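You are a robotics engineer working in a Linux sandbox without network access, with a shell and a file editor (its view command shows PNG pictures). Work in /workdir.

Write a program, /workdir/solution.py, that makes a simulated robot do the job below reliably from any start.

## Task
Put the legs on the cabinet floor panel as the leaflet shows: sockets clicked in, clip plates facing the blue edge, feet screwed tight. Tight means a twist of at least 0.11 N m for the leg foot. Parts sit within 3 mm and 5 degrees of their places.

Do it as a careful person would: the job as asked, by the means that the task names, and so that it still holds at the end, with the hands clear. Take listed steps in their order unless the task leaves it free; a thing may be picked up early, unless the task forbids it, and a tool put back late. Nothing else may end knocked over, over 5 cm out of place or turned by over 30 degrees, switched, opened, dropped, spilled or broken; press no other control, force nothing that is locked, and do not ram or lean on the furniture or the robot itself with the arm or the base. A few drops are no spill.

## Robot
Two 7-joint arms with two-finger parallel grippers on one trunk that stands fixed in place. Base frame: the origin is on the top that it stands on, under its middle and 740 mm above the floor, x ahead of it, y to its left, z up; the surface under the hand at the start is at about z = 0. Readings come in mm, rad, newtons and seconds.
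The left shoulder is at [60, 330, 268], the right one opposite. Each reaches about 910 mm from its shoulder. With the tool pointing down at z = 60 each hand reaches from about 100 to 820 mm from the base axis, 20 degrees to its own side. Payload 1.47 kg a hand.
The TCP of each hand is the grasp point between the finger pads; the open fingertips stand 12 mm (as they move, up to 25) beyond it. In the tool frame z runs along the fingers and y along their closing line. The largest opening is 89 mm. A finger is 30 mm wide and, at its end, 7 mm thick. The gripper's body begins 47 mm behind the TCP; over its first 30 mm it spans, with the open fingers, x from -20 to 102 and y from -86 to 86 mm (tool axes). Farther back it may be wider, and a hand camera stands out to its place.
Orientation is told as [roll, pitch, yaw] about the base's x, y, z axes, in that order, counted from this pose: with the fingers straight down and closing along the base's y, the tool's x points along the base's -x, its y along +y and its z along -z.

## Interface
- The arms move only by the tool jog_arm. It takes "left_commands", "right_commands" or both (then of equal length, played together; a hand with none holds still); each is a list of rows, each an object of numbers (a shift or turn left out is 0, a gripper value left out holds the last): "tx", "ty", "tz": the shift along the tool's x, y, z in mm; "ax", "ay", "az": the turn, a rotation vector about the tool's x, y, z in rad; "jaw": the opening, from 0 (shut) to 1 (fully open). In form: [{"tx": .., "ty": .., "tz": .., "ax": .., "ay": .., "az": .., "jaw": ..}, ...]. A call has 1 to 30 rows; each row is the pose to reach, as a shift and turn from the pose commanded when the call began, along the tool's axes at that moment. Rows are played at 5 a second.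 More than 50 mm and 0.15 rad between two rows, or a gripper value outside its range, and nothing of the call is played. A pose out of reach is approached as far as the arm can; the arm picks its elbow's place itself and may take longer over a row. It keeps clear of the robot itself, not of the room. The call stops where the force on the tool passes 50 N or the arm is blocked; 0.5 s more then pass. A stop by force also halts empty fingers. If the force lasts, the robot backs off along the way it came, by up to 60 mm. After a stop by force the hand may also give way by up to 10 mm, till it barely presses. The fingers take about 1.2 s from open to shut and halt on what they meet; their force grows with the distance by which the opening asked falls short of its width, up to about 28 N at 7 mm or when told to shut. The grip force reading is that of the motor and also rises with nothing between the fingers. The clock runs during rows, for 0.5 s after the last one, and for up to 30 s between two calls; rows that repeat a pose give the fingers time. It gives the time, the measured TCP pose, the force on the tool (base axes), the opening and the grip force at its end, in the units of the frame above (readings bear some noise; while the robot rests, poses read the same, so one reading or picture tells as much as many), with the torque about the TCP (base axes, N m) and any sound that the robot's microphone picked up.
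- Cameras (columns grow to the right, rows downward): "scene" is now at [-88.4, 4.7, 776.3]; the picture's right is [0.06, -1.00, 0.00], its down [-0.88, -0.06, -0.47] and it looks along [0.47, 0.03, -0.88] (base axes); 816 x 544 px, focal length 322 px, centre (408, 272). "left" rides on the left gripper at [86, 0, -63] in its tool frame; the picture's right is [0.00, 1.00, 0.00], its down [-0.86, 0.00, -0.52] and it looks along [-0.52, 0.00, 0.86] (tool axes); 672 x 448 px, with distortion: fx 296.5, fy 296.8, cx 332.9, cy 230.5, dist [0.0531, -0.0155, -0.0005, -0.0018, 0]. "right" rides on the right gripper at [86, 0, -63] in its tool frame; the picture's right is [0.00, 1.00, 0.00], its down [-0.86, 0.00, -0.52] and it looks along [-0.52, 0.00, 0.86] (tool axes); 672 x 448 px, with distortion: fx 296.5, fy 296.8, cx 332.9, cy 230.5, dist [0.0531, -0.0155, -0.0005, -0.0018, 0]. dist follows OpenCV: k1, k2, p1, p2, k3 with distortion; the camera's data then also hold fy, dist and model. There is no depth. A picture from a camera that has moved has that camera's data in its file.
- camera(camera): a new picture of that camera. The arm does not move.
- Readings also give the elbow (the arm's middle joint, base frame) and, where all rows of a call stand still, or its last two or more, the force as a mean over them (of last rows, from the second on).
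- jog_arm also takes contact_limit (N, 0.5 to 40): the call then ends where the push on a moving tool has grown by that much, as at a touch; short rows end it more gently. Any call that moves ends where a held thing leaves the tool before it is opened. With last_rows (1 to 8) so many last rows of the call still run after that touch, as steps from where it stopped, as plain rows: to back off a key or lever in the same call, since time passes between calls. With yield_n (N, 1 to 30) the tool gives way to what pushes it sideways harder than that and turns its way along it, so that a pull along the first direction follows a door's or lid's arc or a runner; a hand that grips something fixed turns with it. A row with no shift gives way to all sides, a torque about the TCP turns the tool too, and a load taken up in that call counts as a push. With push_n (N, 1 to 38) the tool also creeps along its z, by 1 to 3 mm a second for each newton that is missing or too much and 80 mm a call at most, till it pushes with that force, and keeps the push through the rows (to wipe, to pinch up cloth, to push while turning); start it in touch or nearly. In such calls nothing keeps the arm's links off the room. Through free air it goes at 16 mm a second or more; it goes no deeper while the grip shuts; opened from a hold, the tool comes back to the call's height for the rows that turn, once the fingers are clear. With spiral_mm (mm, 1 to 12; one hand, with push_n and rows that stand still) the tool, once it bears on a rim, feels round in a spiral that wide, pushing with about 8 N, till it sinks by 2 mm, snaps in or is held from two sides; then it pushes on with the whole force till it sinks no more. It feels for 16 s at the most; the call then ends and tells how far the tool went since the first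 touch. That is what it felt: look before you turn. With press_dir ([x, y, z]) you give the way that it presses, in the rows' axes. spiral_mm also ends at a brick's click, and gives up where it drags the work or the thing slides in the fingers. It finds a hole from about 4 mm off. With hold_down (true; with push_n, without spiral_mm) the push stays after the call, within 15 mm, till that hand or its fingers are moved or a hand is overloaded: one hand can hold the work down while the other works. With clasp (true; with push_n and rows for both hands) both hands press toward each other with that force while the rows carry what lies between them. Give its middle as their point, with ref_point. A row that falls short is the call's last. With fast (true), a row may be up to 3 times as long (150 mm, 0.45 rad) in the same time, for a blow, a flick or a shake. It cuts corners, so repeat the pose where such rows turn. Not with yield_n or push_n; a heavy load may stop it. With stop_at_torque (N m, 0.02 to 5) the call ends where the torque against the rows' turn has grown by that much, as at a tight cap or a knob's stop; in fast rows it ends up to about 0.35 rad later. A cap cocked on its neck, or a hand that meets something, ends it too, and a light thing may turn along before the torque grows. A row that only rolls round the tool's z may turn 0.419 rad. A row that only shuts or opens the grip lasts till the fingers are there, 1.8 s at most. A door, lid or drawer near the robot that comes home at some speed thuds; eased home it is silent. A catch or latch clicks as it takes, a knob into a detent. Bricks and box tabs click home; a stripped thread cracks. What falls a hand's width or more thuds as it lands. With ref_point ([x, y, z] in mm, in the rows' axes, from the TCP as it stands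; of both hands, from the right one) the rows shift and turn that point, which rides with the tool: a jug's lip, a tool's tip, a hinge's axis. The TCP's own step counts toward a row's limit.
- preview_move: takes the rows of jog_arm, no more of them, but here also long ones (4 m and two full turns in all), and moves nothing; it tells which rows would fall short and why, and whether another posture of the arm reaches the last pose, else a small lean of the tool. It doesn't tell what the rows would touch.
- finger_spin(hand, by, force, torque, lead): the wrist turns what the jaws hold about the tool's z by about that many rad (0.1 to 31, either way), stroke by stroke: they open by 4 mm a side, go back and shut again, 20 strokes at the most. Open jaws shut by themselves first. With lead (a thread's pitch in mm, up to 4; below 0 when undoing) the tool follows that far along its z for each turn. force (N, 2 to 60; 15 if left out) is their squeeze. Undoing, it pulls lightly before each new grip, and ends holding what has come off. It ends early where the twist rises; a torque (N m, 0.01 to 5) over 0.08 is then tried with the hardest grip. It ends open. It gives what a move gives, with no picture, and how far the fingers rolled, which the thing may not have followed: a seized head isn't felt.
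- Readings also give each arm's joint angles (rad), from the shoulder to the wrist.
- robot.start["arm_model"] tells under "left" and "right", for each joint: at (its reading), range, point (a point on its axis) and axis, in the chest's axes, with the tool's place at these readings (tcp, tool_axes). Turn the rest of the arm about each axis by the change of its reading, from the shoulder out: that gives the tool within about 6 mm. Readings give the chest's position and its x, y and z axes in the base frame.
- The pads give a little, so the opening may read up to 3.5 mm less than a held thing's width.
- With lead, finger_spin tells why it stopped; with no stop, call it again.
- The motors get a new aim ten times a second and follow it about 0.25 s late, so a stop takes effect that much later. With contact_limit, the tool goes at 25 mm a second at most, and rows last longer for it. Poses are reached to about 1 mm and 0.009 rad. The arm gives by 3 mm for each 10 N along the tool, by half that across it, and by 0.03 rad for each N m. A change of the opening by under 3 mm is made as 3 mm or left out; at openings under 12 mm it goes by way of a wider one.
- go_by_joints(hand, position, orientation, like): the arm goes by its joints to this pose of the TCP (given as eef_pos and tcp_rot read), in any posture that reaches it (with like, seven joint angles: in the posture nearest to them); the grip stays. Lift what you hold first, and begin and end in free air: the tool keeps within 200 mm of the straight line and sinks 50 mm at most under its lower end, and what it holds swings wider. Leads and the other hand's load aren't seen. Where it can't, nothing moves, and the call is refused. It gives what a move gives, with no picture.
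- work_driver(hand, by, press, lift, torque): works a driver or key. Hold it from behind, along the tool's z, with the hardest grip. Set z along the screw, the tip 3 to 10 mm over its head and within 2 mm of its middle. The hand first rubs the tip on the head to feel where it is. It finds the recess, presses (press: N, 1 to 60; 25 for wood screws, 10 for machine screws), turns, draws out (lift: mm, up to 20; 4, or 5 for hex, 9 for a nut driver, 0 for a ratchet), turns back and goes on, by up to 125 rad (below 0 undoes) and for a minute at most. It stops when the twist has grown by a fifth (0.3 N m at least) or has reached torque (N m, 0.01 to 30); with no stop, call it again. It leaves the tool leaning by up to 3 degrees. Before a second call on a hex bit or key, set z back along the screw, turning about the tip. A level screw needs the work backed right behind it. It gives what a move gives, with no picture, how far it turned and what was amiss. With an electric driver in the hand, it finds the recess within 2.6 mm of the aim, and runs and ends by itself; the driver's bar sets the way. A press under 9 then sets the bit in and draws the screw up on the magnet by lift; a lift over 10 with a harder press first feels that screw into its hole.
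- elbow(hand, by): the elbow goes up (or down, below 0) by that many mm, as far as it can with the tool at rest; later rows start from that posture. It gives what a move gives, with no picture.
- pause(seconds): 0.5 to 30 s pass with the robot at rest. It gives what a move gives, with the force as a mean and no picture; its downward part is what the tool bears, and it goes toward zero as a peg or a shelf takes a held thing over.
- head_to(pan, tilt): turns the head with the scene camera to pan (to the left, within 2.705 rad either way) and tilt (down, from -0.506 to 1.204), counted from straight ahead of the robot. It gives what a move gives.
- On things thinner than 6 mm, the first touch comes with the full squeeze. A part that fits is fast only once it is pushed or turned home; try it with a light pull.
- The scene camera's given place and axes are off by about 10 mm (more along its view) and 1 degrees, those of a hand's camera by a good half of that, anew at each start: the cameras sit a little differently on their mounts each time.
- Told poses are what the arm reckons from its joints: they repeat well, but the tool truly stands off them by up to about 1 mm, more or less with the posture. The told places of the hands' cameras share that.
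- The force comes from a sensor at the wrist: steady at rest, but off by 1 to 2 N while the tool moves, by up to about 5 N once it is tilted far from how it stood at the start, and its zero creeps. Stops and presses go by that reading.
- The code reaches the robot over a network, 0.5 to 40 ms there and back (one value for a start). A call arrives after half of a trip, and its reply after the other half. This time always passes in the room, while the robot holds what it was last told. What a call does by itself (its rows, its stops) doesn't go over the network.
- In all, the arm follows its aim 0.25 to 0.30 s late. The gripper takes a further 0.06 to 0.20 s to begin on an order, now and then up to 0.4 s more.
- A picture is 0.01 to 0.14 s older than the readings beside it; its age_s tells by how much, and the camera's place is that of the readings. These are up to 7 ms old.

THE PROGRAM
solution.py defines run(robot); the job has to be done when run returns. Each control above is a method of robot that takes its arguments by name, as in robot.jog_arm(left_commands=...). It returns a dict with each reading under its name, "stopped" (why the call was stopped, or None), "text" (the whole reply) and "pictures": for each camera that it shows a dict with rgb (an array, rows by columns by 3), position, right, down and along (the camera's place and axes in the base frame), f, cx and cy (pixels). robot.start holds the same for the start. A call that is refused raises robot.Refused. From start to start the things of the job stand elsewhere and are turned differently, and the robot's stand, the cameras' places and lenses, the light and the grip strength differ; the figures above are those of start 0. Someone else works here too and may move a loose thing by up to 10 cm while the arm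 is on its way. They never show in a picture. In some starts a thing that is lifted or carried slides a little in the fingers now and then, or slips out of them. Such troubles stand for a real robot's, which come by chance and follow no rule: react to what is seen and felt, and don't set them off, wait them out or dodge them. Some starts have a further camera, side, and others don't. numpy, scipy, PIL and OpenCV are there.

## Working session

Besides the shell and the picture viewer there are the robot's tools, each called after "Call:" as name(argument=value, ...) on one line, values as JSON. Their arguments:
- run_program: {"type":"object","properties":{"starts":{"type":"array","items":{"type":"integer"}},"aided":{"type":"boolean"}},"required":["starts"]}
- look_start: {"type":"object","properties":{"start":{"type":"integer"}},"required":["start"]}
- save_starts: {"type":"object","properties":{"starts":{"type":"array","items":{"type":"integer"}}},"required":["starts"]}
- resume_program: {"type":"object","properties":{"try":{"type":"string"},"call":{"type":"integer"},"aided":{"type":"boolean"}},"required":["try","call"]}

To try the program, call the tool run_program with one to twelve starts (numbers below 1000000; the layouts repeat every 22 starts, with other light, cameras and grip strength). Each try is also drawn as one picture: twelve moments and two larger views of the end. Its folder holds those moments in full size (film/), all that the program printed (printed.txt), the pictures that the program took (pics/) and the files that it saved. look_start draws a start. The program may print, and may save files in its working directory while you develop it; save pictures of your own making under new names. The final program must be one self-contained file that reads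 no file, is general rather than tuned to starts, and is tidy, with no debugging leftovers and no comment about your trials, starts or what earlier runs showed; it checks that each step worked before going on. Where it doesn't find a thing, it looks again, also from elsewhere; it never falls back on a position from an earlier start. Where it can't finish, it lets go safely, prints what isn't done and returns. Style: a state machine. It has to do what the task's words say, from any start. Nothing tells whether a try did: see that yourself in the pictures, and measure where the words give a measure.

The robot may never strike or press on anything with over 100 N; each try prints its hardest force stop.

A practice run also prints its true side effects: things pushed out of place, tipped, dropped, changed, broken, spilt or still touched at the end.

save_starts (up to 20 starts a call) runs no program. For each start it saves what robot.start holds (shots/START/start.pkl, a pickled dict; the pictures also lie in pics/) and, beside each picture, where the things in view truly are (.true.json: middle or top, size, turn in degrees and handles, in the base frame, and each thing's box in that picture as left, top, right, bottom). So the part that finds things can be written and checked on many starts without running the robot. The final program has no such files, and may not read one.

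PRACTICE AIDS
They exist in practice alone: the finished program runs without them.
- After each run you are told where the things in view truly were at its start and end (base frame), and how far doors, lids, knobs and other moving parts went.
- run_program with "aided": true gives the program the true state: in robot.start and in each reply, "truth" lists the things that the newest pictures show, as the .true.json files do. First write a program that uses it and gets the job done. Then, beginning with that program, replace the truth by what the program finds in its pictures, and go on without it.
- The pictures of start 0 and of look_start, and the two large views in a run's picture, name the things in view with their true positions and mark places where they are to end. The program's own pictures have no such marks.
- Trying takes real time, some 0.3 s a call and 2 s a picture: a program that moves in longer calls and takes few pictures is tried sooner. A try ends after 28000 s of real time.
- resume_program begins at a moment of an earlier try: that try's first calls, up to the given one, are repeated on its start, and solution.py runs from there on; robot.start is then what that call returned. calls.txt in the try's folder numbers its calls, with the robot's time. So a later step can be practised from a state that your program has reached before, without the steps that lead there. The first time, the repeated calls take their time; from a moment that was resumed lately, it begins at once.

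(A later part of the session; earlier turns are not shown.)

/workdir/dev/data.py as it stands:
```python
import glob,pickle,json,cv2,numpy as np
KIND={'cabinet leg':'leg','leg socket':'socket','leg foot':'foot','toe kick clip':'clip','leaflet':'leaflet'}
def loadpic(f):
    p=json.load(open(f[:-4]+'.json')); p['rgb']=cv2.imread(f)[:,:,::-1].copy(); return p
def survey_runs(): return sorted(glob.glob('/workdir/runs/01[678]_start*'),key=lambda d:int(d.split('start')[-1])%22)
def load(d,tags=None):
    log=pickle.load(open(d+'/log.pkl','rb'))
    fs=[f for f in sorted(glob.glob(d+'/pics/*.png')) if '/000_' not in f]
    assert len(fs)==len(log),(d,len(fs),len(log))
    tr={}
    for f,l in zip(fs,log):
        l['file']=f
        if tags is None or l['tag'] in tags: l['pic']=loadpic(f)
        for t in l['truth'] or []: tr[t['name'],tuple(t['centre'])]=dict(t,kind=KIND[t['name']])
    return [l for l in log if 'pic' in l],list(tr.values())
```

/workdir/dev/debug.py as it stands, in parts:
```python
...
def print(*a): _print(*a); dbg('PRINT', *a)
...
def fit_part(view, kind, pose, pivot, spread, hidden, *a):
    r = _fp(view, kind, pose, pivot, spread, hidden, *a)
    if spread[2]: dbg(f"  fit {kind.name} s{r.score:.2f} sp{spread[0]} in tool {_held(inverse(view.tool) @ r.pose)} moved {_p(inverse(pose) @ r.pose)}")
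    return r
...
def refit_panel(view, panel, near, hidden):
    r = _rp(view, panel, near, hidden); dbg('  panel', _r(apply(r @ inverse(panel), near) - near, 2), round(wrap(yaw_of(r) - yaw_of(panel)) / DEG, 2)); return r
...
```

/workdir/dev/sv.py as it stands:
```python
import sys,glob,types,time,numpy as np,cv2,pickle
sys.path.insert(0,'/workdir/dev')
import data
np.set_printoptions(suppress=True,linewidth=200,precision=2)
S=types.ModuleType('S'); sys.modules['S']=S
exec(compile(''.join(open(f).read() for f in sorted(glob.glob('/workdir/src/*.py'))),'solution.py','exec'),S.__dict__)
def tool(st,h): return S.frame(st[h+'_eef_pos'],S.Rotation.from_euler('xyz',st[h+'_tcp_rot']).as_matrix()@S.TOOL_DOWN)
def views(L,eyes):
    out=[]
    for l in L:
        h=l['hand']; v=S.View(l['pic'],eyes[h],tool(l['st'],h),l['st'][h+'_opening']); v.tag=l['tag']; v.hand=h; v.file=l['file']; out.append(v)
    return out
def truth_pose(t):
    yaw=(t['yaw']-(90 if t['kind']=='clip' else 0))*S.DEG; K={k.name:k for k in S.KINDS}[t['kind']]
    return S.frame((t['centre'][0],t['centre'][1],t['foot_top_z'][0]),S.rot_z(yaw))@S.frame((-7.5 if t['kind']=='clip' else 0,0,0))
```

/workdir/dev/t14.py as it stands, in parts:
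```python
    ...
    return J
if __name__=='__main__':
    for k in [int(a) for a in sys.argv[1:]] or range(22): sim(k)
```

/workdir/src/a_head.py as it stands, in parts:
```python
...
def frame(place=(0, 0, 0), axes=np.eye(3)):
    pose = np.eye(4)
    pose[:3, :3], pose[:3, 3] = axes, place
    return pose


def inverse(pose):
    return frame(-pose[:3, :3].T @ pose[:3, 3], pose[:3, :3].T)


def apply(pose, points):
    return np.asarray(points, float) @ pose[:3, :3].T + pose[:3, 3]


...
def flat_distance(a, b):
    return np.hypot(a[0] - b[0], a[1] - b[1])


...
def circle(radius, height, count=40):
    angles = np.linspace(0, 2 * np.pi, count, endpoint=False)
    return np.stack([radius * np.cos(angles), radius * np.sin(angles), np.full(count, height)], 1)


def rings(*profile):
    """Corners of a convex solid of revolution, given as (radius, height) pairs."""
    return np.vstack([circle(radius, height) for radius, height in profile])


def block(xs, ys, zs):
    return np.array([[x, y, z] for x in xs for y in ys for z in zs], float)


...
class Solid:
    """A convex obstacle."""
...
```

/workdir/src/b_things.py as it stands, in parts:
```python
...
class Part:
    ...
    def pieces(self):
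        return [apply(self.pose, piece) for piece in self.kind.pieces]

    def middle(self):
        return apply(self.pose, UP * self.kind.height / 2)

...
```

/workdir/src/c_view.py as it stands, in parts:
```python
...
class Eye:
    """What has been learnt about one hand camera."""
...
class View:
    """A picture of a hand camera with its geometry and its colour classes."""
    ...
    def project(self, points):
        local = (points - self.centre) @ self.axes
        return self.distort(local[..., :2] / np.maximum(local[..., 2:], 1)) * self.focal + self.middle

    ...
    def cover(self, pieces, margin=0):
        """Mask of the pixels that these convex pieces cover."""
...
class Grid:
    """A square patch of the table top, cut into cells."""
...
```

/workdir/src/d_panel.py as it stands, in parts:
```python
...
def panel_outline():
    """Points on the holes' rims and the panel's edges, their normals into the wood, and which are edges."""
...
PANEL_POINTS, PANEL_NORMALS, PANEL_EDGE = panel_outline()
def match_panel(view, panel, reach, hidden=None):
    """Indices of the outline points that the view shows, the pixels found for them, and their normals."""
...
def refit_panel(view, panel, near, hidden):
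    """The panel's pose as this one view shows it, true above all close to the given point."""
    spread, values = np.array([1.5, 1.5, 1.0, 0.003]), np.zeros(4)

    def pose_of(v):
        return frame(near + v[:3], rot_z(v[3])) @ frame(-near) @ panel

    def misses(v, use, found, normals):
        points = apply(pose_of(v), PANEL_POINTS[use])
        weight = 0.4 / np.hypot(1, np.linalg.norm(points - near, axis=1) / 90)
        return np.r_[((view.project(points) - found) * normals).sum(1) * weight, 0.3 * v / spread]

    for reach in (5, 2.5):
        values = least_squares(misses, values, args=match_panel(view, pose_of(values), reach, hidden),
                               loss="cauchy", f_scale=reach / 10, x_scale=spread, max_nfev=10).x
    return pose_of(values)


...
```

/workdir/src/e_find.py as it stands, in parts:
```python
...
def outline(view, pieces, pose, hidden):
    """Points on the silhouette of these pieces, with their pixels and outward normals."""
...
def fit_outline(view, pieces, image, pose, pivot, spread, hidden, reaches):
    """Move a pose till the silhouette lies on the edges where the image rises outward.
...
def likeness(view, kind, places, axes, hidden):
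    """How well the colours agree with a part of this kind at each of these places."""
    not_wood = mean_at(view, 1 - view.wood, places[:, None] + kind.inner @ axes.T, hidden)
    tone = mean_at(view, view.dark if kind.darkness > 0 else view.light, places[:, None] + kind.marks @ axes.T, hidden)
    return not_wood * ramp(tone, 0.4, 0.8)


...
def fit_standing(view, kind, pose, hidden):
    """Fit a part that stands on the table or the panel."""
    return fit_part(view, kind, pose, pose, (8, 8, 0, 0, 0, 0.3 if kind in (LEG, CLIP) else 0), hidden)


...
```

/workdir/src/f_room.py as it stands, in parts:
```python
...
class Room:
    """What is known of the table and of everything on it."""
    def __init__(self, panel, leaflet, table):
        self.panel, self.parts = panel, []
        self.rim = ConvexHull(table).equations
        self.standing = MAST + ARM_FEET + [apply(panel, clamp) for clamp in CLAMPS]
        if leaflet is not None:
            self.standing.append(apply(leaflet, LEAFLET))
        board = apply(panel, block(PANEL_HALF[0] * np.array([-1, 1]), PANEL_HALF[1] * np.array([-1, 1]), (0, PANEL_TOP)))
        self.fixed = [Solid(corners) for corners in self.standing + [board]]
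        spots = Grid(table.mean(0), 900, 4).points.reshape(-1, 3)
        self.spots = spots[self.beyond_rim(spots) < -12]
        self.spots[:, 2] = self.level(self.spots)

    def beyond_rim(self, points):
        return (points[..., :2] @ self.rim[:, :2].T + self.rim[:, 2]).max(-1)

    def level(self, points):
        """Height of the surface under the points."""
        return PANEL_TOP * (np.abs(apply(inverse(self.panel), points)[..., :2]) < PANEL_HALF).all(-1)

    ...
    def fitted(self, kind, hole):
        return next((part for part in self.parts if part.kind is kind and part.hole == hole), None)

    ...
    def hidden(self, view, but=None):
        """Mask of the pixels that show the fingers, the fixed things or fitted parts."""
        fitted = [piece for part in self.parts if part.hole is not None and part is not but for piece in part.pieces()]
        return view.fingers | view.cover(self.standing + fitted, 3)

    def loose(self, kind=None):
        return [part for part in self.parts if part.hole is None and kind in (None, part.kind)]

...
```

```bash
cd /workdir && cat > dev/rv.py <<'EOF'
"""Rebuild the views of a try from views.pkl and pics/."""
from sv import *
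K={k.name:k for k in S.KINDS}
def run_dir(tag): return glob.glob(f'/workdir/runs/{tag}')[0]
class Try:
    def __init__(s,tag):
        s.d=run_dir(tag); s.log=pickle.load(open(s.d+'/views.pkl','rb'))
        fs=[f for f in sorted(glob.glob(s.d+'/pics/*.png'),key=lambda f:int(f.split('/')[-1].split('_')[0])) if '/000_' not in f and 'scene' not in f]
        assert len(fs)==len(s.log),(len(fs),len(s.log))
        for f,l in zip(fs,s.log): l['file']=f
        s.by={l['n']:l for l in s.log}
    def view(s,n,final=False):
        l=s.by[n]; m=[x for x in s.log if x['hand']==l['hand']][-1] if final else l
        v=S.View(data.loadpic(l['file']),S.Eye(m['mount'].copy(),m['gain'].copy()),l['tool'],l['opening']); v.l=l; return v
    def room(s,n):
        l=s.by[n]; r=S.Room.__new__(S.Room); r.panel=l['panel']; r.standing=l['standing']; r.rim=l['rim']
        r.parts=[S.Part(K[p[0]],p[1],p[3],300,p[2]) for p in l['parts']]
        spots=S.Grid((350,0),900,4).points.reshape(-1,3); r.spots=spots[r.beyond_rim(spots)<-12]; r.spots[:,2]=r.level(r.spots)
        board=S.apply(r.panel,S.block((-140,140),(-200,200),(0,19))); r.fixed=[S.Solid(c) for c in r.standing+[board]]
        return r
def draw(v,kind,pose,hid,w=110,size=440,gamma=.6):
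    pts,px,n,sh=S.outline(v,kind.pieces,pose,hid); c=v.project(S.apply(pose,[0,0,kind.height/2])).astype(int); x0,y0=np.clip(c-w,0,np.array([672,448])-2*w)
    im=cv2.resize((255*(v.rgb[y0:y0+2*w,x0:x0+2*w,::-1]/255.)**gamma).astype(np.uint8),(size,size),interpolation=cv2.INTER_CUBIC); s=size/2/w
    for p in px: cv2.circle(im,tuple((((p-[x0,y0]+.5)*s-.5)*16).astype(int).tolist()),14,(0,255,0),-1,cv2.LINE_AA,4)
    return im
def label(im,t):
    cv2.putText(im,t,(4,16),0,.5,(0,0,0),3); cv2.putText(im,t,(4,16),0,.5,(255,255,255),1); return im
def sheet(ims,name,cols=4):
    ims=ims+[ims[0]*0]*(-len(ims)%cols)
    cv2.imwrite(f'/workdir/view/{name}.png',np.vstack([np.hstack(ims[i:i+cols]) for i in range(0,len(ims),cols)]))
EOF
cat > dev/t30.py <<'EOF'
from rv import *
ims=[]
for tag in ('023_start0','023_start1'):
    T=Try(tag); prev=None
    for l in T.log:
        if l['state']!='pick' or l['load']: continue
        v=T.view(l['n']); r=T.room(l['n'])
        tip=S.apply(v.tool,(0,0,60))
        if not r.loose(): continue
        p=min(r.loose(),key=lambda p:np.linalg.norm(np.cross(p.middle()-v.tool[:3,3],v.tool[:3,2])))
        hid=r.hidden(v)
        f=S.fit_standing(v,p.kind,p.pose,hid)
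        im=v.warm+p.kind.darkness*v.bright
        pose,ag,sh=S.fit_outline(v,p.kind.pieces,im,p.pose,p.pose,(8,8,0,0,0,.3 if p.kind in (S.LEG,S.CLIP) else 0),hid,(8,5,3,2.5))
        col=S.likeness(v,p.kind,pose[None,:3,3],pose[:3,:3],hid)[0]
        if p.kind in (S.CLIP,S.FOOT) or f.score<.6:
            print(tag[4:],l['n'],p.kind.name,p.pose[:3,3].round(0),'z',v.tool[2,3].round(0),'s %.2f ag %.2f col %.2f sh %.2f'%(f.score,ag,col,sh),(f.pose-p.pose)[:2,3])
        if f.score<.45 and len(ims)<8 and (prev is None or S.flat_distance(prev,p.pose[:3,3])>5): ims.append(label(draw(v,p.kind,f.pose,hid,130,400),f"{tag} {l['n']} {f.score:.2f}")); prev=p.pose[:3,3]
sheet(ims,'a')
EOF
cd dev && python3 t30.py
```

```text
start0 58 socket [ 197. -154.    0.] z 142.0 s 0.32 ag 0.32 col 1.00 sh 1.00 [  0.41 -10.37]
start0 356 clip [ 392. -294.    0.] z 137.0 s 0.64 ag 0.64 col 1.00 sh 1.00 [-0.16 -0.42]
start0 358 clip [ 391. -294.    0.] z 50.0 s 0.00 ag 0.06 col 0.00 sh 1.00 [-3.95 -0.93]
start0 365 clip [549. 402.   0.] z 136.0 s 0.79 ag 0.79 col 1.00 sh 1.00 [-1.45  0.86]
start0 367 clip [548. 403.   0.] z 51.0 s 0.58 ag 0.58 col 1.00 sh 1.00 [ 0.12 -0.12]
start0 432 clip [ 459. -256.    0.] z 137.0 s 0.74 ag 0.74 col 1.00 sh 1.00 [-0.09  0.3 ]
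start0 434 clip [ 458. -255.    0.] z 50.0 s 0.58 ag 0.58 col 1.00 sh 0.99 [0.01 0.01]
start0 461 foot [452. 576.   0.] z 144.0 s 1.00 ag 1.00 col 1.00 sh 1.00 [-0.13  0.43]
start0 463 foot [452. 577.   0.] z 66.0 s 0.94 ag 0.94 col 1.00 sh 1.00 [0.05 0.15]
start0 496 foot [ 502. -388.    0.] z 143.0 s 0.86 ag 0.86 col 1.00 sh 1.00 [-0.24 -0.97]
start0 498 foot [ 502. -389.    0.] z 67.0 s 0.00 ag 0.85 col 0.00 sh 1.00 [0.73 0.24]
start0 502 foot [ 236. -417.    0.] z 136.0 s 0.92 ag 0.92 col 1.00 sh 1.00 [ 1.03 -0.32]
start0 504 foot [ 237. -418.    0.] z 71.0 s 0.68 ag 0.81 col 0.84 sh 0.99 [0.13 0.06]
start0 522 foot [360.  69.  19.] z 162.0 s 0.92 ag 0.92 col 1.00 sh 1.00 [0.28 0.66]
start0 524 foot [360.  70.  19.] z 86.0 s 0.88 ag 0.88 col 1.00 sh 1.00 [-0.14 -0.01]
start0 593 foot [163. 392.   0.] z 135.0 s 0.94 ag 0.94 col 1.00 sh 0.72 [0.2  0.59]
start0 595 foot [163. 392.   0.] z 72.0 s 0.07 ag 0.95 col 0.07 sh 0.62 [ 0.11 -0.26]
start0 622 foot [ 502. -389.    0.] z 143.0 s 0.87 ag 0.87 col 1.00 sh 1.00 [-0.21 -0.13]
start0 624 foot [ 502. -389.    0.] z 68.0 s 0.00 ag 0.88 col 0.00 sh 1.00 [ 0.11 -0.07]
start0 631 foot [162. 392.   0.] z 135.0 s 0.94 ag 0.94 col 1.00 sh 0.71 [0.97 0.53]
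start0 633 foot [163. 393.   0.] z 71.0 s 0.07 ag 0.96 col 0.07 sh 0.62 [ 0.49 -0.16]
start0 660 foot [ 502. -389.    0.] z 144.0 s 0.85 ag 0.85 col 1.00 sh 1.00 [0.06 0.37]
start0 662 foot [ 502. -389.    0.] z 68.0 s 0.00 ag 0.86 col 0.00 sh 1.00 [ 0.45 -0.41]
start0 669 foot [162. 392.   0.] z 136.0 s 0.95 ag 0.95 col 1.00 sh 0.72 [0.84 0.08]
start0 671 foot [163. 392.   0.] z 72.0 s 0.07 ag 0.94 col 0.07 sh 0.62 [-0.07  0.39]
start0 698 foot [ 502. -389.    0.] z 143.0 s 0.87 ag 0.87 col 1.00 sh 1.00 [ 0.25 -0.15]
start0 700 foot [ 502. -389.    0.] z 66.0 s 0.00 ag 0.85 col 0.00 sh 1.00 [0.18 0.31]
start0 707 foot [162. 392.   0.] z 136.0 s 0.95 ag 0.95 col 1.00 sh 0.72 [0.61 0.48]
start0 709 foot [163. 392.   0.] z 71.0 s 0.07 ag 0.97 col 0.07 sh 0.62 [-0.07 -0.05]
start0 736 foot [354. 252.  19.] z 162.0 s 0.00 ag 0.03 col 0.00 sh 0.72 [-1.28  3.22]
start0 743 foot [ 502. -389.    0.] z 142.0 s 0.87 ag 0.87 col 1.00 sh 1.00 [ 0.   -0.22]
start0 745 foot [ 502. -389.    0.] z 67.0 s 0.00 ag 0.85 col 0.00 sh 1.00 [-0.12  0.12]
start0 752 foot [162. 392.   0.] z 135.0 s 0.93 ag 0.93 col 1.00 sh 0.71 [0.89 0.27]
start0 754 foot [163. 392.   0.] z 72.0 s 0.07 ag 0.98 col 0.07 sh 0.62 [ 0.22 -0.12]
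start1 390 clip [350. 221.   0.] z 137.0 s 0.85 ag 0.85 col 1.00 sh 0.89 [ 0.92 -0.17]
start1 392 clip [351. 221.   0.] z 50.0 s 0.65 ag 0.65 col 1.00 sh 0.87 [-0.06 -0.17]
start1 419 clip [ 204. -328.    0.] z 128.0 s 0.75 ag 0.75 col 1.00 sh 1.00 [0.4  0.38]
start1 421 clip [ 205. -328.    0.] z 55.0 s 0.55 ag 0.55 col 1.00 sh 1.00 [-0.21  0.4 ]
start1 439 clip [360. -30.  19.] z 155.0 s 0.70 ag 0.70 col 1.00 sh 1.00 [3.15 2.35]
start1 441 clip [363. -28.  19.] z 69.0 s 0.62 ag 0.62 col 1.00 sh 1.00 [-0.51 -0.33]
start1 473 foot [ 469. -404.    0.] z 144.0 s 0.90 ag 0.90 col 1.00 sh 1.00 [-0.1   0.33]
start1 475 foot [ 469. -404.    0.] z 66.0 s 0.00 ag 0.92 col 0.00 sh 1.00 [-0.07  0.28]
start1 482 foot [559. 229.   0.] z 143.0 s 0.96 ag 0.96 col 1.00 sh 1.00 [-0.02  0.04]
start1 484 foot [559. 229.   0.] z 67.0 s 0.00 ag 0.94 col 0.00 sh 1.00 [0.04 0.19]
start1 488 foot [294. 417.   0.] z 143.0 s 0.97 ag 0.97 col 1.00 sh 1.00 [-0.08  0.35]
start1 490 foot [294. 418.   0.] z 67.0 s 0.88 ag 0.88 col 1.00 sh 1.00 [-0.18 -0.14]
start1 560 foot [ 113. -461.    0.] z 136.0 s 0.94 ag 0.94 col 1.00 sh 0.90 [0.42 0.34]
start1 562 foot [ 114. -461.    0.] z 72.0 s 0.48 ag 0.69 col 0.70 sh 0.71 [0.52 0.05]
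start1 580 foot [360. -30.  19.] z 162.0 s 0.90 ag 0.90 col 1.00 sh 1.00 [-0.02  0.4 ]
start1 582 foot [360. -30.  19.] z 86.0 s 0.88 ag 0.88 col 1.00 sh 1.00 [-0.3  -0.06]
start1 671 foot [ 469. -404.    0.] z 142.0 s 0.87 ag 0.87 col 1.00 sh 1.00 [-0.07  0.46]
start1 673 foot [ 469. -404.    0.] z 68.0 s 0.00 ag 0.94 col 0.00 sh 1.00 [-0.1  -0.06]
start1 680 foot [559. 228.   0.] z 145.0 s 0.96 ag 0.96 col 1.00 sh 1.00 [0.01 0.51]
start1 682 foot [559. 229.   0.] z 66.0 s 0.69 ag 0.96 col 0.72 sh 1.00 [0.16 0.24]
start1 747 foot [503. 145.  19.] z 161.0 s 0.00 ag 0.00 col 0.00 sh 0.82 [0.18 0.76]
start1 754 foot [ 469. -404.    0.] z 143.0 s 0.90 ag 0.90 col 1.00 sh 1.00 [-0.17 -0.03]
start1 756 foot [ 469. -404.    0.] z 68.0 s 0.00 ag 0.93 col 0.00 sh 1.00 [0.12 0.22]
start1 785 foot [491. 135.  19.] z 162.0 s 0.00 ag 0.00 col 0.14 sh 0.49 [0. 0.]
start1 792 foot [ 470. -404.    0.] z 142.0 s 0.89 ag 0.89 col 1.00 sh 1.00 [-0.6   0.07]
start1 794 foot [ 469. -404.    0.] z 67.0 s 0.00 ag 0.93 col 0.00 sh 1.00 [0.04 0.08]
start1 821 foot [ 469. -404.    0.] z 142.0 s 0.89 ag 0.89 col 1.00 sh 1.00 [-0.35 -0.23]
start1 823 foot [ 469. -404.    0.] z 68.0 s 0.00 ag 0.93 col 0.00 sh 1.00 [0.43 0.29]
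start1 850 foot [ 469. -404.    0.] z 142.0 s 0.90 ag 0.90 col 1.00 sh 1.00 [-0.17  0.15]
start1 852 foot [ 469. -404.    0.] z 68.0 s 0.00 ag 0.94 col 0.00 sh 1.00 [0.11 0.42]
start1 879 foot [ 470. -404.    0.] z 142.0 s 0.89 ag 0.89 col 1.00 sh 1.00 [-0.42  0.24]
start1 881 foot [ 469. -404.    0.] z 68.0 s 0.00 ag 0.93 col 0.00 sh 1.00 [ 0.3  -0.09]
```

View /workdir/view/a.png

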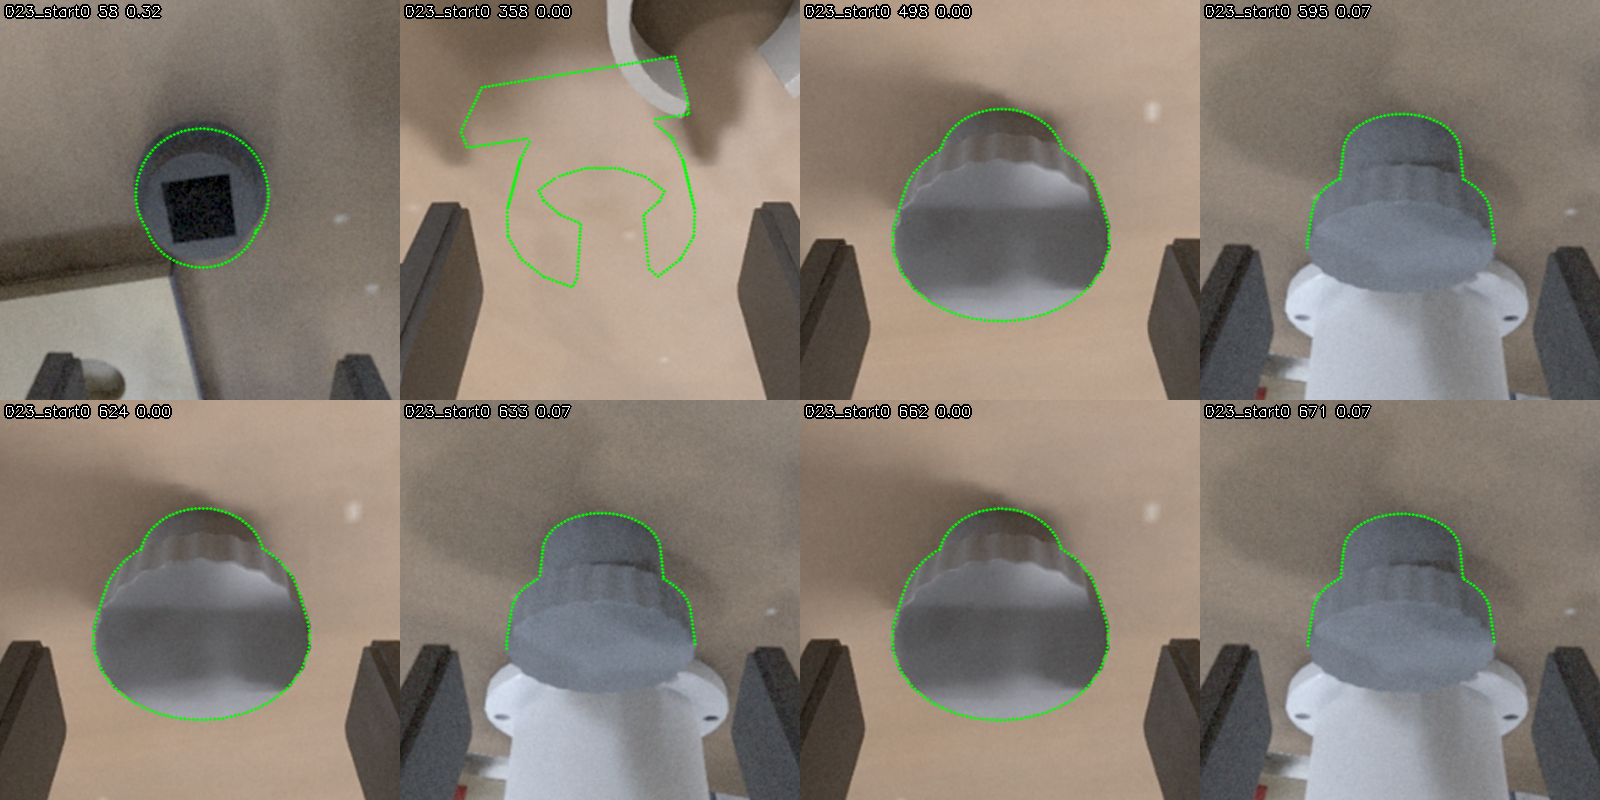

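```bash
cd /workdir && cat > dev/t31.py <<'EOF'
from rv import *
import re,sys
def calls(T):
    out={};state=''
    for line in open(T.d+'/debug.txt'):
        if line.startswith('=='): state=line.split()[1]
        m=re.match(r'\s+(\d+) t(\d+) (\w) \w+ .*?(\[[-\d., ]+\]) (\[[-\d., ]+\]) F(\[.*?\]) T(\[.*?\]) op',re.sub(r'\{.*?\}','',line))
        if m: out[int(m[1])]=dict(state=state,pos=np.array(eval(m[4])),rot=np.array(eval(m[5]))*S.DEG,F=np.array(eval(m[6])))
    return out
def cases(tags):
    for tag in tags:
        T=Try(tag); C=calls(T)
        for l in T.log:
            if l['state']!='aim': continue
            n=l['n']+1
            while n in C and C[n]['state']=='insert': n+=1
            if n not in C or C[n]['state'] not in('click','let_go','screw') or l['load'][0]=='clip': continue
            c=C[n-1]; first=C[l['n']+1]
            tool=S.frame(c['pos']+.15*(c['F']-first['F'])*(1,1,0),S.Rotation.from_euler('xyz',c['rot']).as_matrix()@S.TOOL_DOWN)
            yield tag,T,l,tool,n-l['n']
if __name__=='__main__':
  for tag,T,l,tool,k in cases(['023_start0','023_start1','023_start4']):
    v=T.view(l['n']); r=T.room(l['n']); kind=K[l['load'][0]]
    hole=min(range(4),key=lambda h:S.flat_distance(r.hole(h)[:3,3],tool[:3,3]))
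    pose=v.tool@l['load'][1]; pivot=S.frame(S.apply(v.tool,(0,0,14)),v.tool[:3,:3])
    fit=S.fit_part(v,kind,pose,pivot,(.5,.2,.4,0,.004,.03 if kind is S.LEG else 0),v.fingers,(6,4,2.5)); held=S.inverse(v.tool)@fit.pose
    hid=r.hidden(v)|v.cover(fit.pieces(),5)
    near=r.hole(hole)[:3,3]+S.UP*19
    P=S.refit_panel(v,r.panel,near,hid); tp=S.apply(P@S.inverse(r.panel),near)
    truth=(tool@held)[:3,3]; R=v.tool[:3,:3]
    f=lambda p:(R.T@((p-truth)*(1,1,0)))[:2]
    s=f"{tag[9:]} {l['n']:3d} {l['hand'][0]} {kind.name:6s} h{hole} k{k:2d} held{held[:3,3]} nominal{f(near)} panel{f(tp)} dz{tp[2]-19:5.2f}"
    if kind is not S.SOCKET:
        b=r.fitted(S.SOCKET if kind is S.LEG else S.LEG,hole); p=P@S.inverse(r.panel)@b.pose
        bf=S.fit_part(v,b.kind,p,p,(.4,.4,2,.01,.01,0),r.hidden(v,b)|v.cover(fit.pieces(),5)); s+=f" base{f(bf.pose[:3,3])} s{bf.score:.2f}"
    print(s)
EOF
cd dev && python3 t31.py
```

```text
0  69 l socket h0 k12 held[-1.28  0.56 42.79] nominal[-0.08 -0.35] panel[0.96 0.19] dz 0.97
0 102 l socket h2 k12 held[-0.71  0.32 42.34] nominal[ 1.2  -0.58] panel[ 2.31 -0.28] dz 2.56
0 138 r socket h1 k18 held[-1.9   0.53 43.7 ] nominal[-0.42 -0.26] panel[ 1.3  -0.08] dz 0.90
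0 218 l socket h3 k 4 held[-1.73  0.6  43.49] nominal[-0.23 -0.83] panel[ 0.86 -0.45] dz 0.67
0 245 l leg    h0 k 6 held[-0.54  0.55 75.5 ] nominal[ 0.79 -0.45] panel[ 0.63 -0.44] dz 0.05 base[ 0.4  -0.39] s1.00
0 269 l leg    h2 k 6 held[-0.86  0.66 75.88] nominal[ 0.88 -0.66] panel[ 0.48 -0.48] dz-0.64 base[ 0.27 -0.47] s1.00
0 294 l leg    h1 k 6 held[-0.86  0.63 74.43] nominal[ 0.04 -0.22] panel[0.31 0.11] dz-0.04 base[-0.03  0.12] s1.00
0 342 r leg    h3 k 6 held[ 0.78 -0.02 75.22] nominal[-0.76 -0.04] panel[-0.24  0.44] dz-0.13 base[-0.28  0.16] s1.00
0 472 l foot   h0 k 6 held[ 0.63  0.55 43.58] nominal[-0.04  0.14] panel[-0.04  0.09] dz-0.00 base[-0.04  0.11] s0.00
0 531 r foot   h1 k 6 held[ 0.15  0.26 43.3 ] nominal[-0.63 -0.53] panel[-0.17 -0.25] dz-0.12 base[-0.15 -0.31] s0.00
1  67 r socket h1 k 6 held[-0.14 -0.55 42.67] nominal[0.48 0.32] panel[ 0.64 -0.4 ] dz-0.02
1  93 r socket h3 k18 held[-0.89 -0.27 42.66] nominal[1.17 0.48] panel[1.99 0.45] dz 1.32
1 135 r socket h3 k10 held[-1.26 -0.83 42.53] nominal[0.83 0.98] panel[1.06 0.09] dz 0.13
1 165 r socket h0 k10 held[-1.55 -0.97 43.34] nominal[0.39 0.04] panel[ 1.16 -0.03] dz 0.63
1 197 l socket h2 k12 held[ 0.83 -0.15 41.76] nominal[0.13 0.13] panel[0.64 0.19] dz 0.89
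1 230 l leg    h0 k 6 held[-0.74 -0.24 74.54] nominal[-0.12  0.04] panel[ 0.15 -0.24] dz-0.08 base[ 0.03 -0.25] s0.99
1 253 l leg    h2 k 6 held[-1.21 -0.04 75.91] nominal[0.69 0.53] panel[0.84 0.28] dz 0.30 base[0.71 0.21] s1.00
1 352 l leg    h1 k 5 held[-0.6  -0.65 74.84] nominal[-0.11  0.47] panel[-0.03  0.24] dz-0.02 base[-0.2   0.22] s1.00
1 378 r leg    h3 k 6 held[-0.29 -0.57 74.28] nominal[0.13 0.62] panel[0.11 0.52] dz-0.37 base[-0.04  0.45] s1.00
1 499 l foot   h0 k 6 held[ 0.03 -0.   42.41] nominal[ 0.26 -0.06] panel[ 0.4  -0.16] dz-0.03 base[ 0.43 -0.14] s0.00
1 590 r foot   h1 k 6 held[ 0.32 -0.72 43.73] nominal[-0.95  0.57] panel[-0.41  0.32] dz-0.11 base[-0.38  0.19] s0.00
1 691 l foot   h2 k 6 held[-0.1  -0.39 43.77] nominal[0.06 0.33] panel[0.37 0.09] dz-0.03 base[0.38 0.01] s0.68
4 133 r socket h1 k12 held[ 0.16 -0.22 42.93] nominal[1.43 0.24] panel[ 1.29 -0.11] dz 0.08
4 166 r socket h3 k 9 held[ 0.08 -0.15 42.09] nominal[ 0.51 -0.38] panel[ 2.14 -0.19] dz 2.75
4 197 r socket h0 k12 held[-0.24  0.06 43.25] nominal[0.73 0.06] panel[1.05 0.15] dz 0.97
4 233 r socket h0 k11 held[ 0.42 -0.13 42.52] nominal[1.2  0.28] panel[1.56 0.34] dz 1.12
4 266 r socket h2 k 4 held[-1.81  0.14 42.13] nominal[ 1.37 -0.06] panel[1.39 0.39] dz 0.41
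4 297 r socket h2 k12 held[-0.47 -0.22 42.81] nominal[ 0.68 -0.63] panel[ 1.55 -0.3 ] dz 1.06
4 336 r socket h2 k 6 held[-0.5  -0.33 42.77] nominal[ 1.08 -0.29] panel[ 1.9  -0.01] dz 1.04
4 369 r socket h2 k24 held[ 0.35 -0.27 42.27] nominal[ 0.7  -0.08] panel[1.83 0.24] dz 1.02
4 417 r socket h2 k12 held[ 0.71 -0.21 43.  ] nominal[ 0.29 -0.43] panel[1.37 0.02] dz 0.95
4 456 r socket h2 k12 held[-0.27 -0.1  42.51] nominal[ 1.1  -0.35] panel[1.53 0.37] dz 1.16
4 495 r socket h2 k 4 held[-0.16 -0.08 42.03] nominal[ 1.8  -0.17] panel[2.1  0.55] dz 1.13
4 524 r socket h2 k 6 held[ 0.6   0.04 42.45] nominal[ 1.12 -0.48] panel[1.68 0.13] dz 1.14
4 557 r socket h2 k12 held[ 0.61 -0.11 42.05] nominal[ 1.53 -0.29] panel[2.07 0.34] dz 0.95
4 596 r socket h2 k 6 held[-0.03  0.05 43.09] nominal[ 1.3  -0.53] panel[1.76 0.24] dz 1.05
4 629 r socket h2 k 6 held[ 0.54 -0.14 42.25] nominal[ 0.73 -0.47] panel[1.47 0.09] dz 1.17
4 662 r socket h2 k18 held[ 0.41  0.01 42.44] nominal[ 0.97 -0.12] panel[1.45 0.48] dz 1.13
4 707 r socket h2 k 6 held[ 0.08  0.03 41.89] nominal[ 0.6  -0.37] panel[1.39 0.17] dz 1.43
```

```bash
cd /workdir && cat > dev/t32.py <<'EOF'
from t31 import *
ims=[]
for tag,T,l,tool,k in cases(['023_start0','023_start1','023_start4']):
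    if (tag[9:],l['n']) not in (('0',102),('1',93),('4',166),('1',67)): continue
    v=T.view(l['n']); r=T.room(l['n']); kind=K[l['load'][0]]
    hole=min(range(4),key=lambda h:S.flat_distance(r.hole(h)[:3,3],tool[:3,3]))
    pose=v.tool@l['load'][1]; pivot=S.frame(S.apply(v.tool,(0,0,14)),v.tool[:3,:3])
    fit=S.fit_part(v,kind,pose,pivot,(.5,.2,.4,0,.004,0),v.fingers,(6,4,2.5))
    hid=r.hidden(v)|v.cover(fit.pieces(),5)
    near=r.hole(hole)[:3,3]+S.UP*19
    P=S.refit_panel(v,r.panel,near,hid)
    use,found,nn=S.match_panel(v,P,2.5,hid); px=v.project(S.apply(P,S.PANEL_POINTS[use]))
    c=v.project(near).astype(int); w=50; x0,y0=c-w; s=4
    im=cv2.resize((255*(v.rgb[y0:y0+2*w,x0:x0+2*w,::-1]/255.)**.6).astype(np.uint8),(400,400),interpolation=cv2.INTER_CUBIC)
    for pts,col in((px,(0,255,0)),(found,(0,0,255))):
        for p in pts: cv2.circle(im,tuple((((p-[x0,y0]+.5)*s-.5)*16).astype(int).tolist()),20,col,-1,cv2.LINE_AA,4)
    ims.append(label(im,f"{tag} {l['n']}")); ims.append(draw(v,kind,fit.pose,v.fingers,100,400))
sheet(ims,'a')
EOF
cd dev && python3 t32.py
```

```text
(no output)
```

View /workdir/view/a.png

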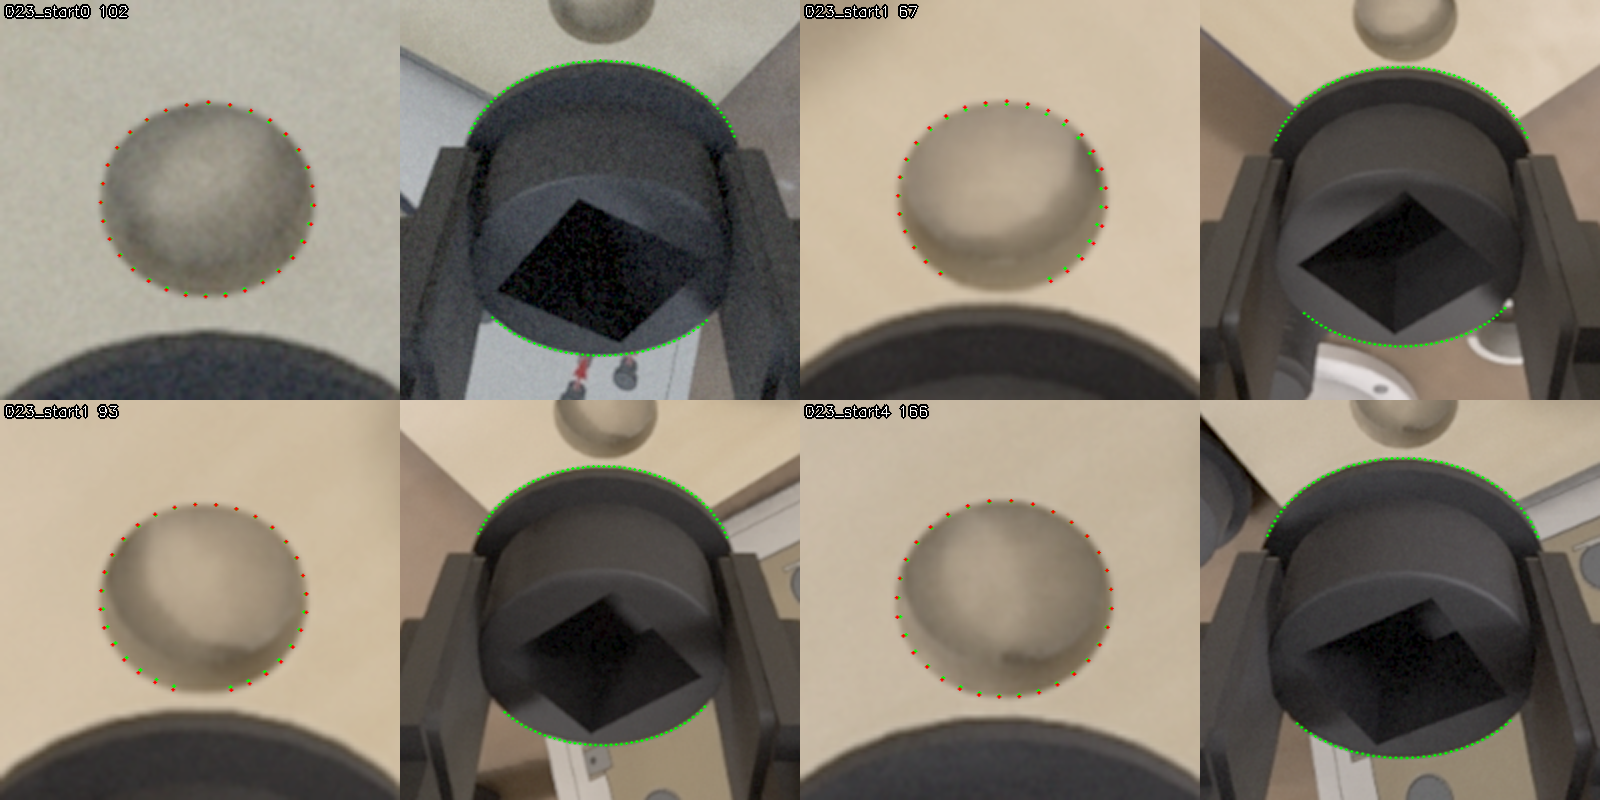

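```bash
cd /workdir && cat > dev/t33.py <<'EOF'
from t31 import *
C=[(tag,T.view(l['n']),T.room(l['n']),l,tool) for tag,T,l,tool,k in cases(['023_start0','023_start1','023_start4']) if l['load'][0]=='socket' and not (tag[-1]=='4' and l['n']>300)]
from dataclasses import replace
def ev(R,r1,r2,zs):
    S.HOLE_RADIUS=R; S.PANEL_POINTS,_,_=S.panel_outline()
    kind=replace(S.SOCKET,pieces=[S.rings((17.2,0),(17.2,10.5)),S.rings((r1,10.5),(r1,15.5)),S.rings((r2,15.5),(r2,35))])
    E=[]
    for tag,v,r,l,tool in C:
        hole=min(range(4),key=lambda h:S.flat_distance(r.hole(h)[:3,3],tool[:3,3]))
        p0=l['load'][1].copy(); pose=v.tool@p0; pivot=S.frame(S.apply(v.tool,(0,0,14)),v.tool[:3,:3])
        fit=S.fit_part(v,kind,pose,pivot,(1,.3,zs,0,.004,0),v.fingers,(6,4,2.5)); held=S.inverse(v.tool)@fit.pose
        hid=r.hidden(v)|v.cover(fit.pieces(),5); near=r.hole(hole)[:3,3]+S.UP*19
        P=S.refit_panel(v,r.panel,near,hid); tp=S.apply(P@S.inverse(r.panel),near)
        truth=(tool@held)[:3,3]; Rm=v.tool[:3,:3]; f=lambda p:(Rm.T@((p-truth)*(1,1,0)))[:2]
        E.append(np.r_[f(near),f(tp),tp[2]-19,held[0,3],held[2,3]])
    E=np.array(E); print(R,r1,r2,zs,'mean',E.mean(0),'sd',E.std(0))
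for a in((17.3,28.9,22.9,.4),(17.5,28.9,22.9,.4),(17.6,28.9,22.9,.4),(17.5,29,23,.4),(17.5,29,23,2),(17.5,28.9,22.9,2),(17.5,28.7,22.7,2),(17.5,28.9,22.9,.01)): ev(*a)
EOF
cd dev && python3 t33.py
```

```text
17.3 28.9 22.9 0.4 mean [ 0.65 -0.04  1.35 -0.01  0.96 -0.72 42.75] sd [0.56 0.47 0.49 0.25 0.77 0.85 0.54]
17.5 28.9 22.9 0.4 mean [ 0.65 -0.04  1.03 -0.    0.54 -0.72 42.75] sd [0.56 0.47 0.37 0.21 0.41 0.85 0.54]
17.6 28.9 22.9 0.4 mean [ 0.65 -0.04  0.89 -0.    0.36 -0.72 42.75] sd [0.56 0.47 0.36 0.2  0.32 0.85 0.54]
17.5 29 23 0.4 mean [ 0.83 -0.04  1.21 -0.    0.54 -0.9  42.91] sd [0.56 0.47 0.37 0.21 0.41 0.85 0.55]
17.5 29 23 2 mean [ 0.94 -0.04  1.32 -0.    0.54 -1.01 43.04] sd [0.58 0.47 0.38 0.21 0.41 0.88 0.54]
17.5 28.9 22.9 2 mean [ 0.71 -0.04  1.09 -0.    0.54 -0.78 42.83] sd [0.58 0.47 0.38 0.21 0.41 0.87 0.54]
17.5 28.7 22.7 2 mean [ 0.24 -0.04  0.62 -0.01  0.54 -0.32 42.39] sd [0.59 0.47 0.38 0.21 0.41 0.87 0.54]
17.5 28.9 22.9 0.01 mean [ 0.48 -0.04  0.86  0.    0.54 -0.55 42.53] sd [0.55 0.47 0.38 0.21 0.41 0.83 0.51]
```

```bash
cd /workdir && sed -i 's/np.array(\[1.5, 1.5, 1.0, 0.003\])/np.array([1.5, 1.5, 0.25, 0.003])/' src/d_panel.py && cd dev && sed -i 's/^for a in.*/for a in((17.3,28.6,22.6,.4),(17.5,28.6,22.6,.4),(17.7,28.6,22.6,.4),(17.5,28.5,22.5,.4),(17.5,28.5,22.6,.4)): ev(*a)/' t33.py && python3 t33.py
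```

```text
17.3 28.6 22.6 0.4 mean [ 0.09 -0.05  0.69 -0.01  0.74 -0.16 42.25] sd [0.57 0.47 0.48 0.23 0.78 0.86 0.53]
17.5 28.6 22.6 0.4 mean [ 0.09 -0.05  0.35 -0.01  0.3  -0.16 42.25] sd [0.57 0.47 0.38 0.2  0.43 0.86 0.53]
17.7 28.6 22.6 0.4 mean [ 0.09 -0.05  0.16 -0.01  0.08 -0.16 42.25] sd [0.57 0.47 0.35 0.2  0.15 0.86 0.53]
17.5 28.5 22.5 0.4 mean [-0.1  -0.05  0.17 -0.01  0.3   0.02 42.09] sd [0.57 0.48 0.38 0.21 0.43 0.86 0.53]
17.5 28.5 22.6 0.4 mean [-0.06 -0.05  0.2  -0.01  0.3  -0.01 42.17] sd [0.57 0.47 0.38 0.2  0.43 0.86 0.53]
```

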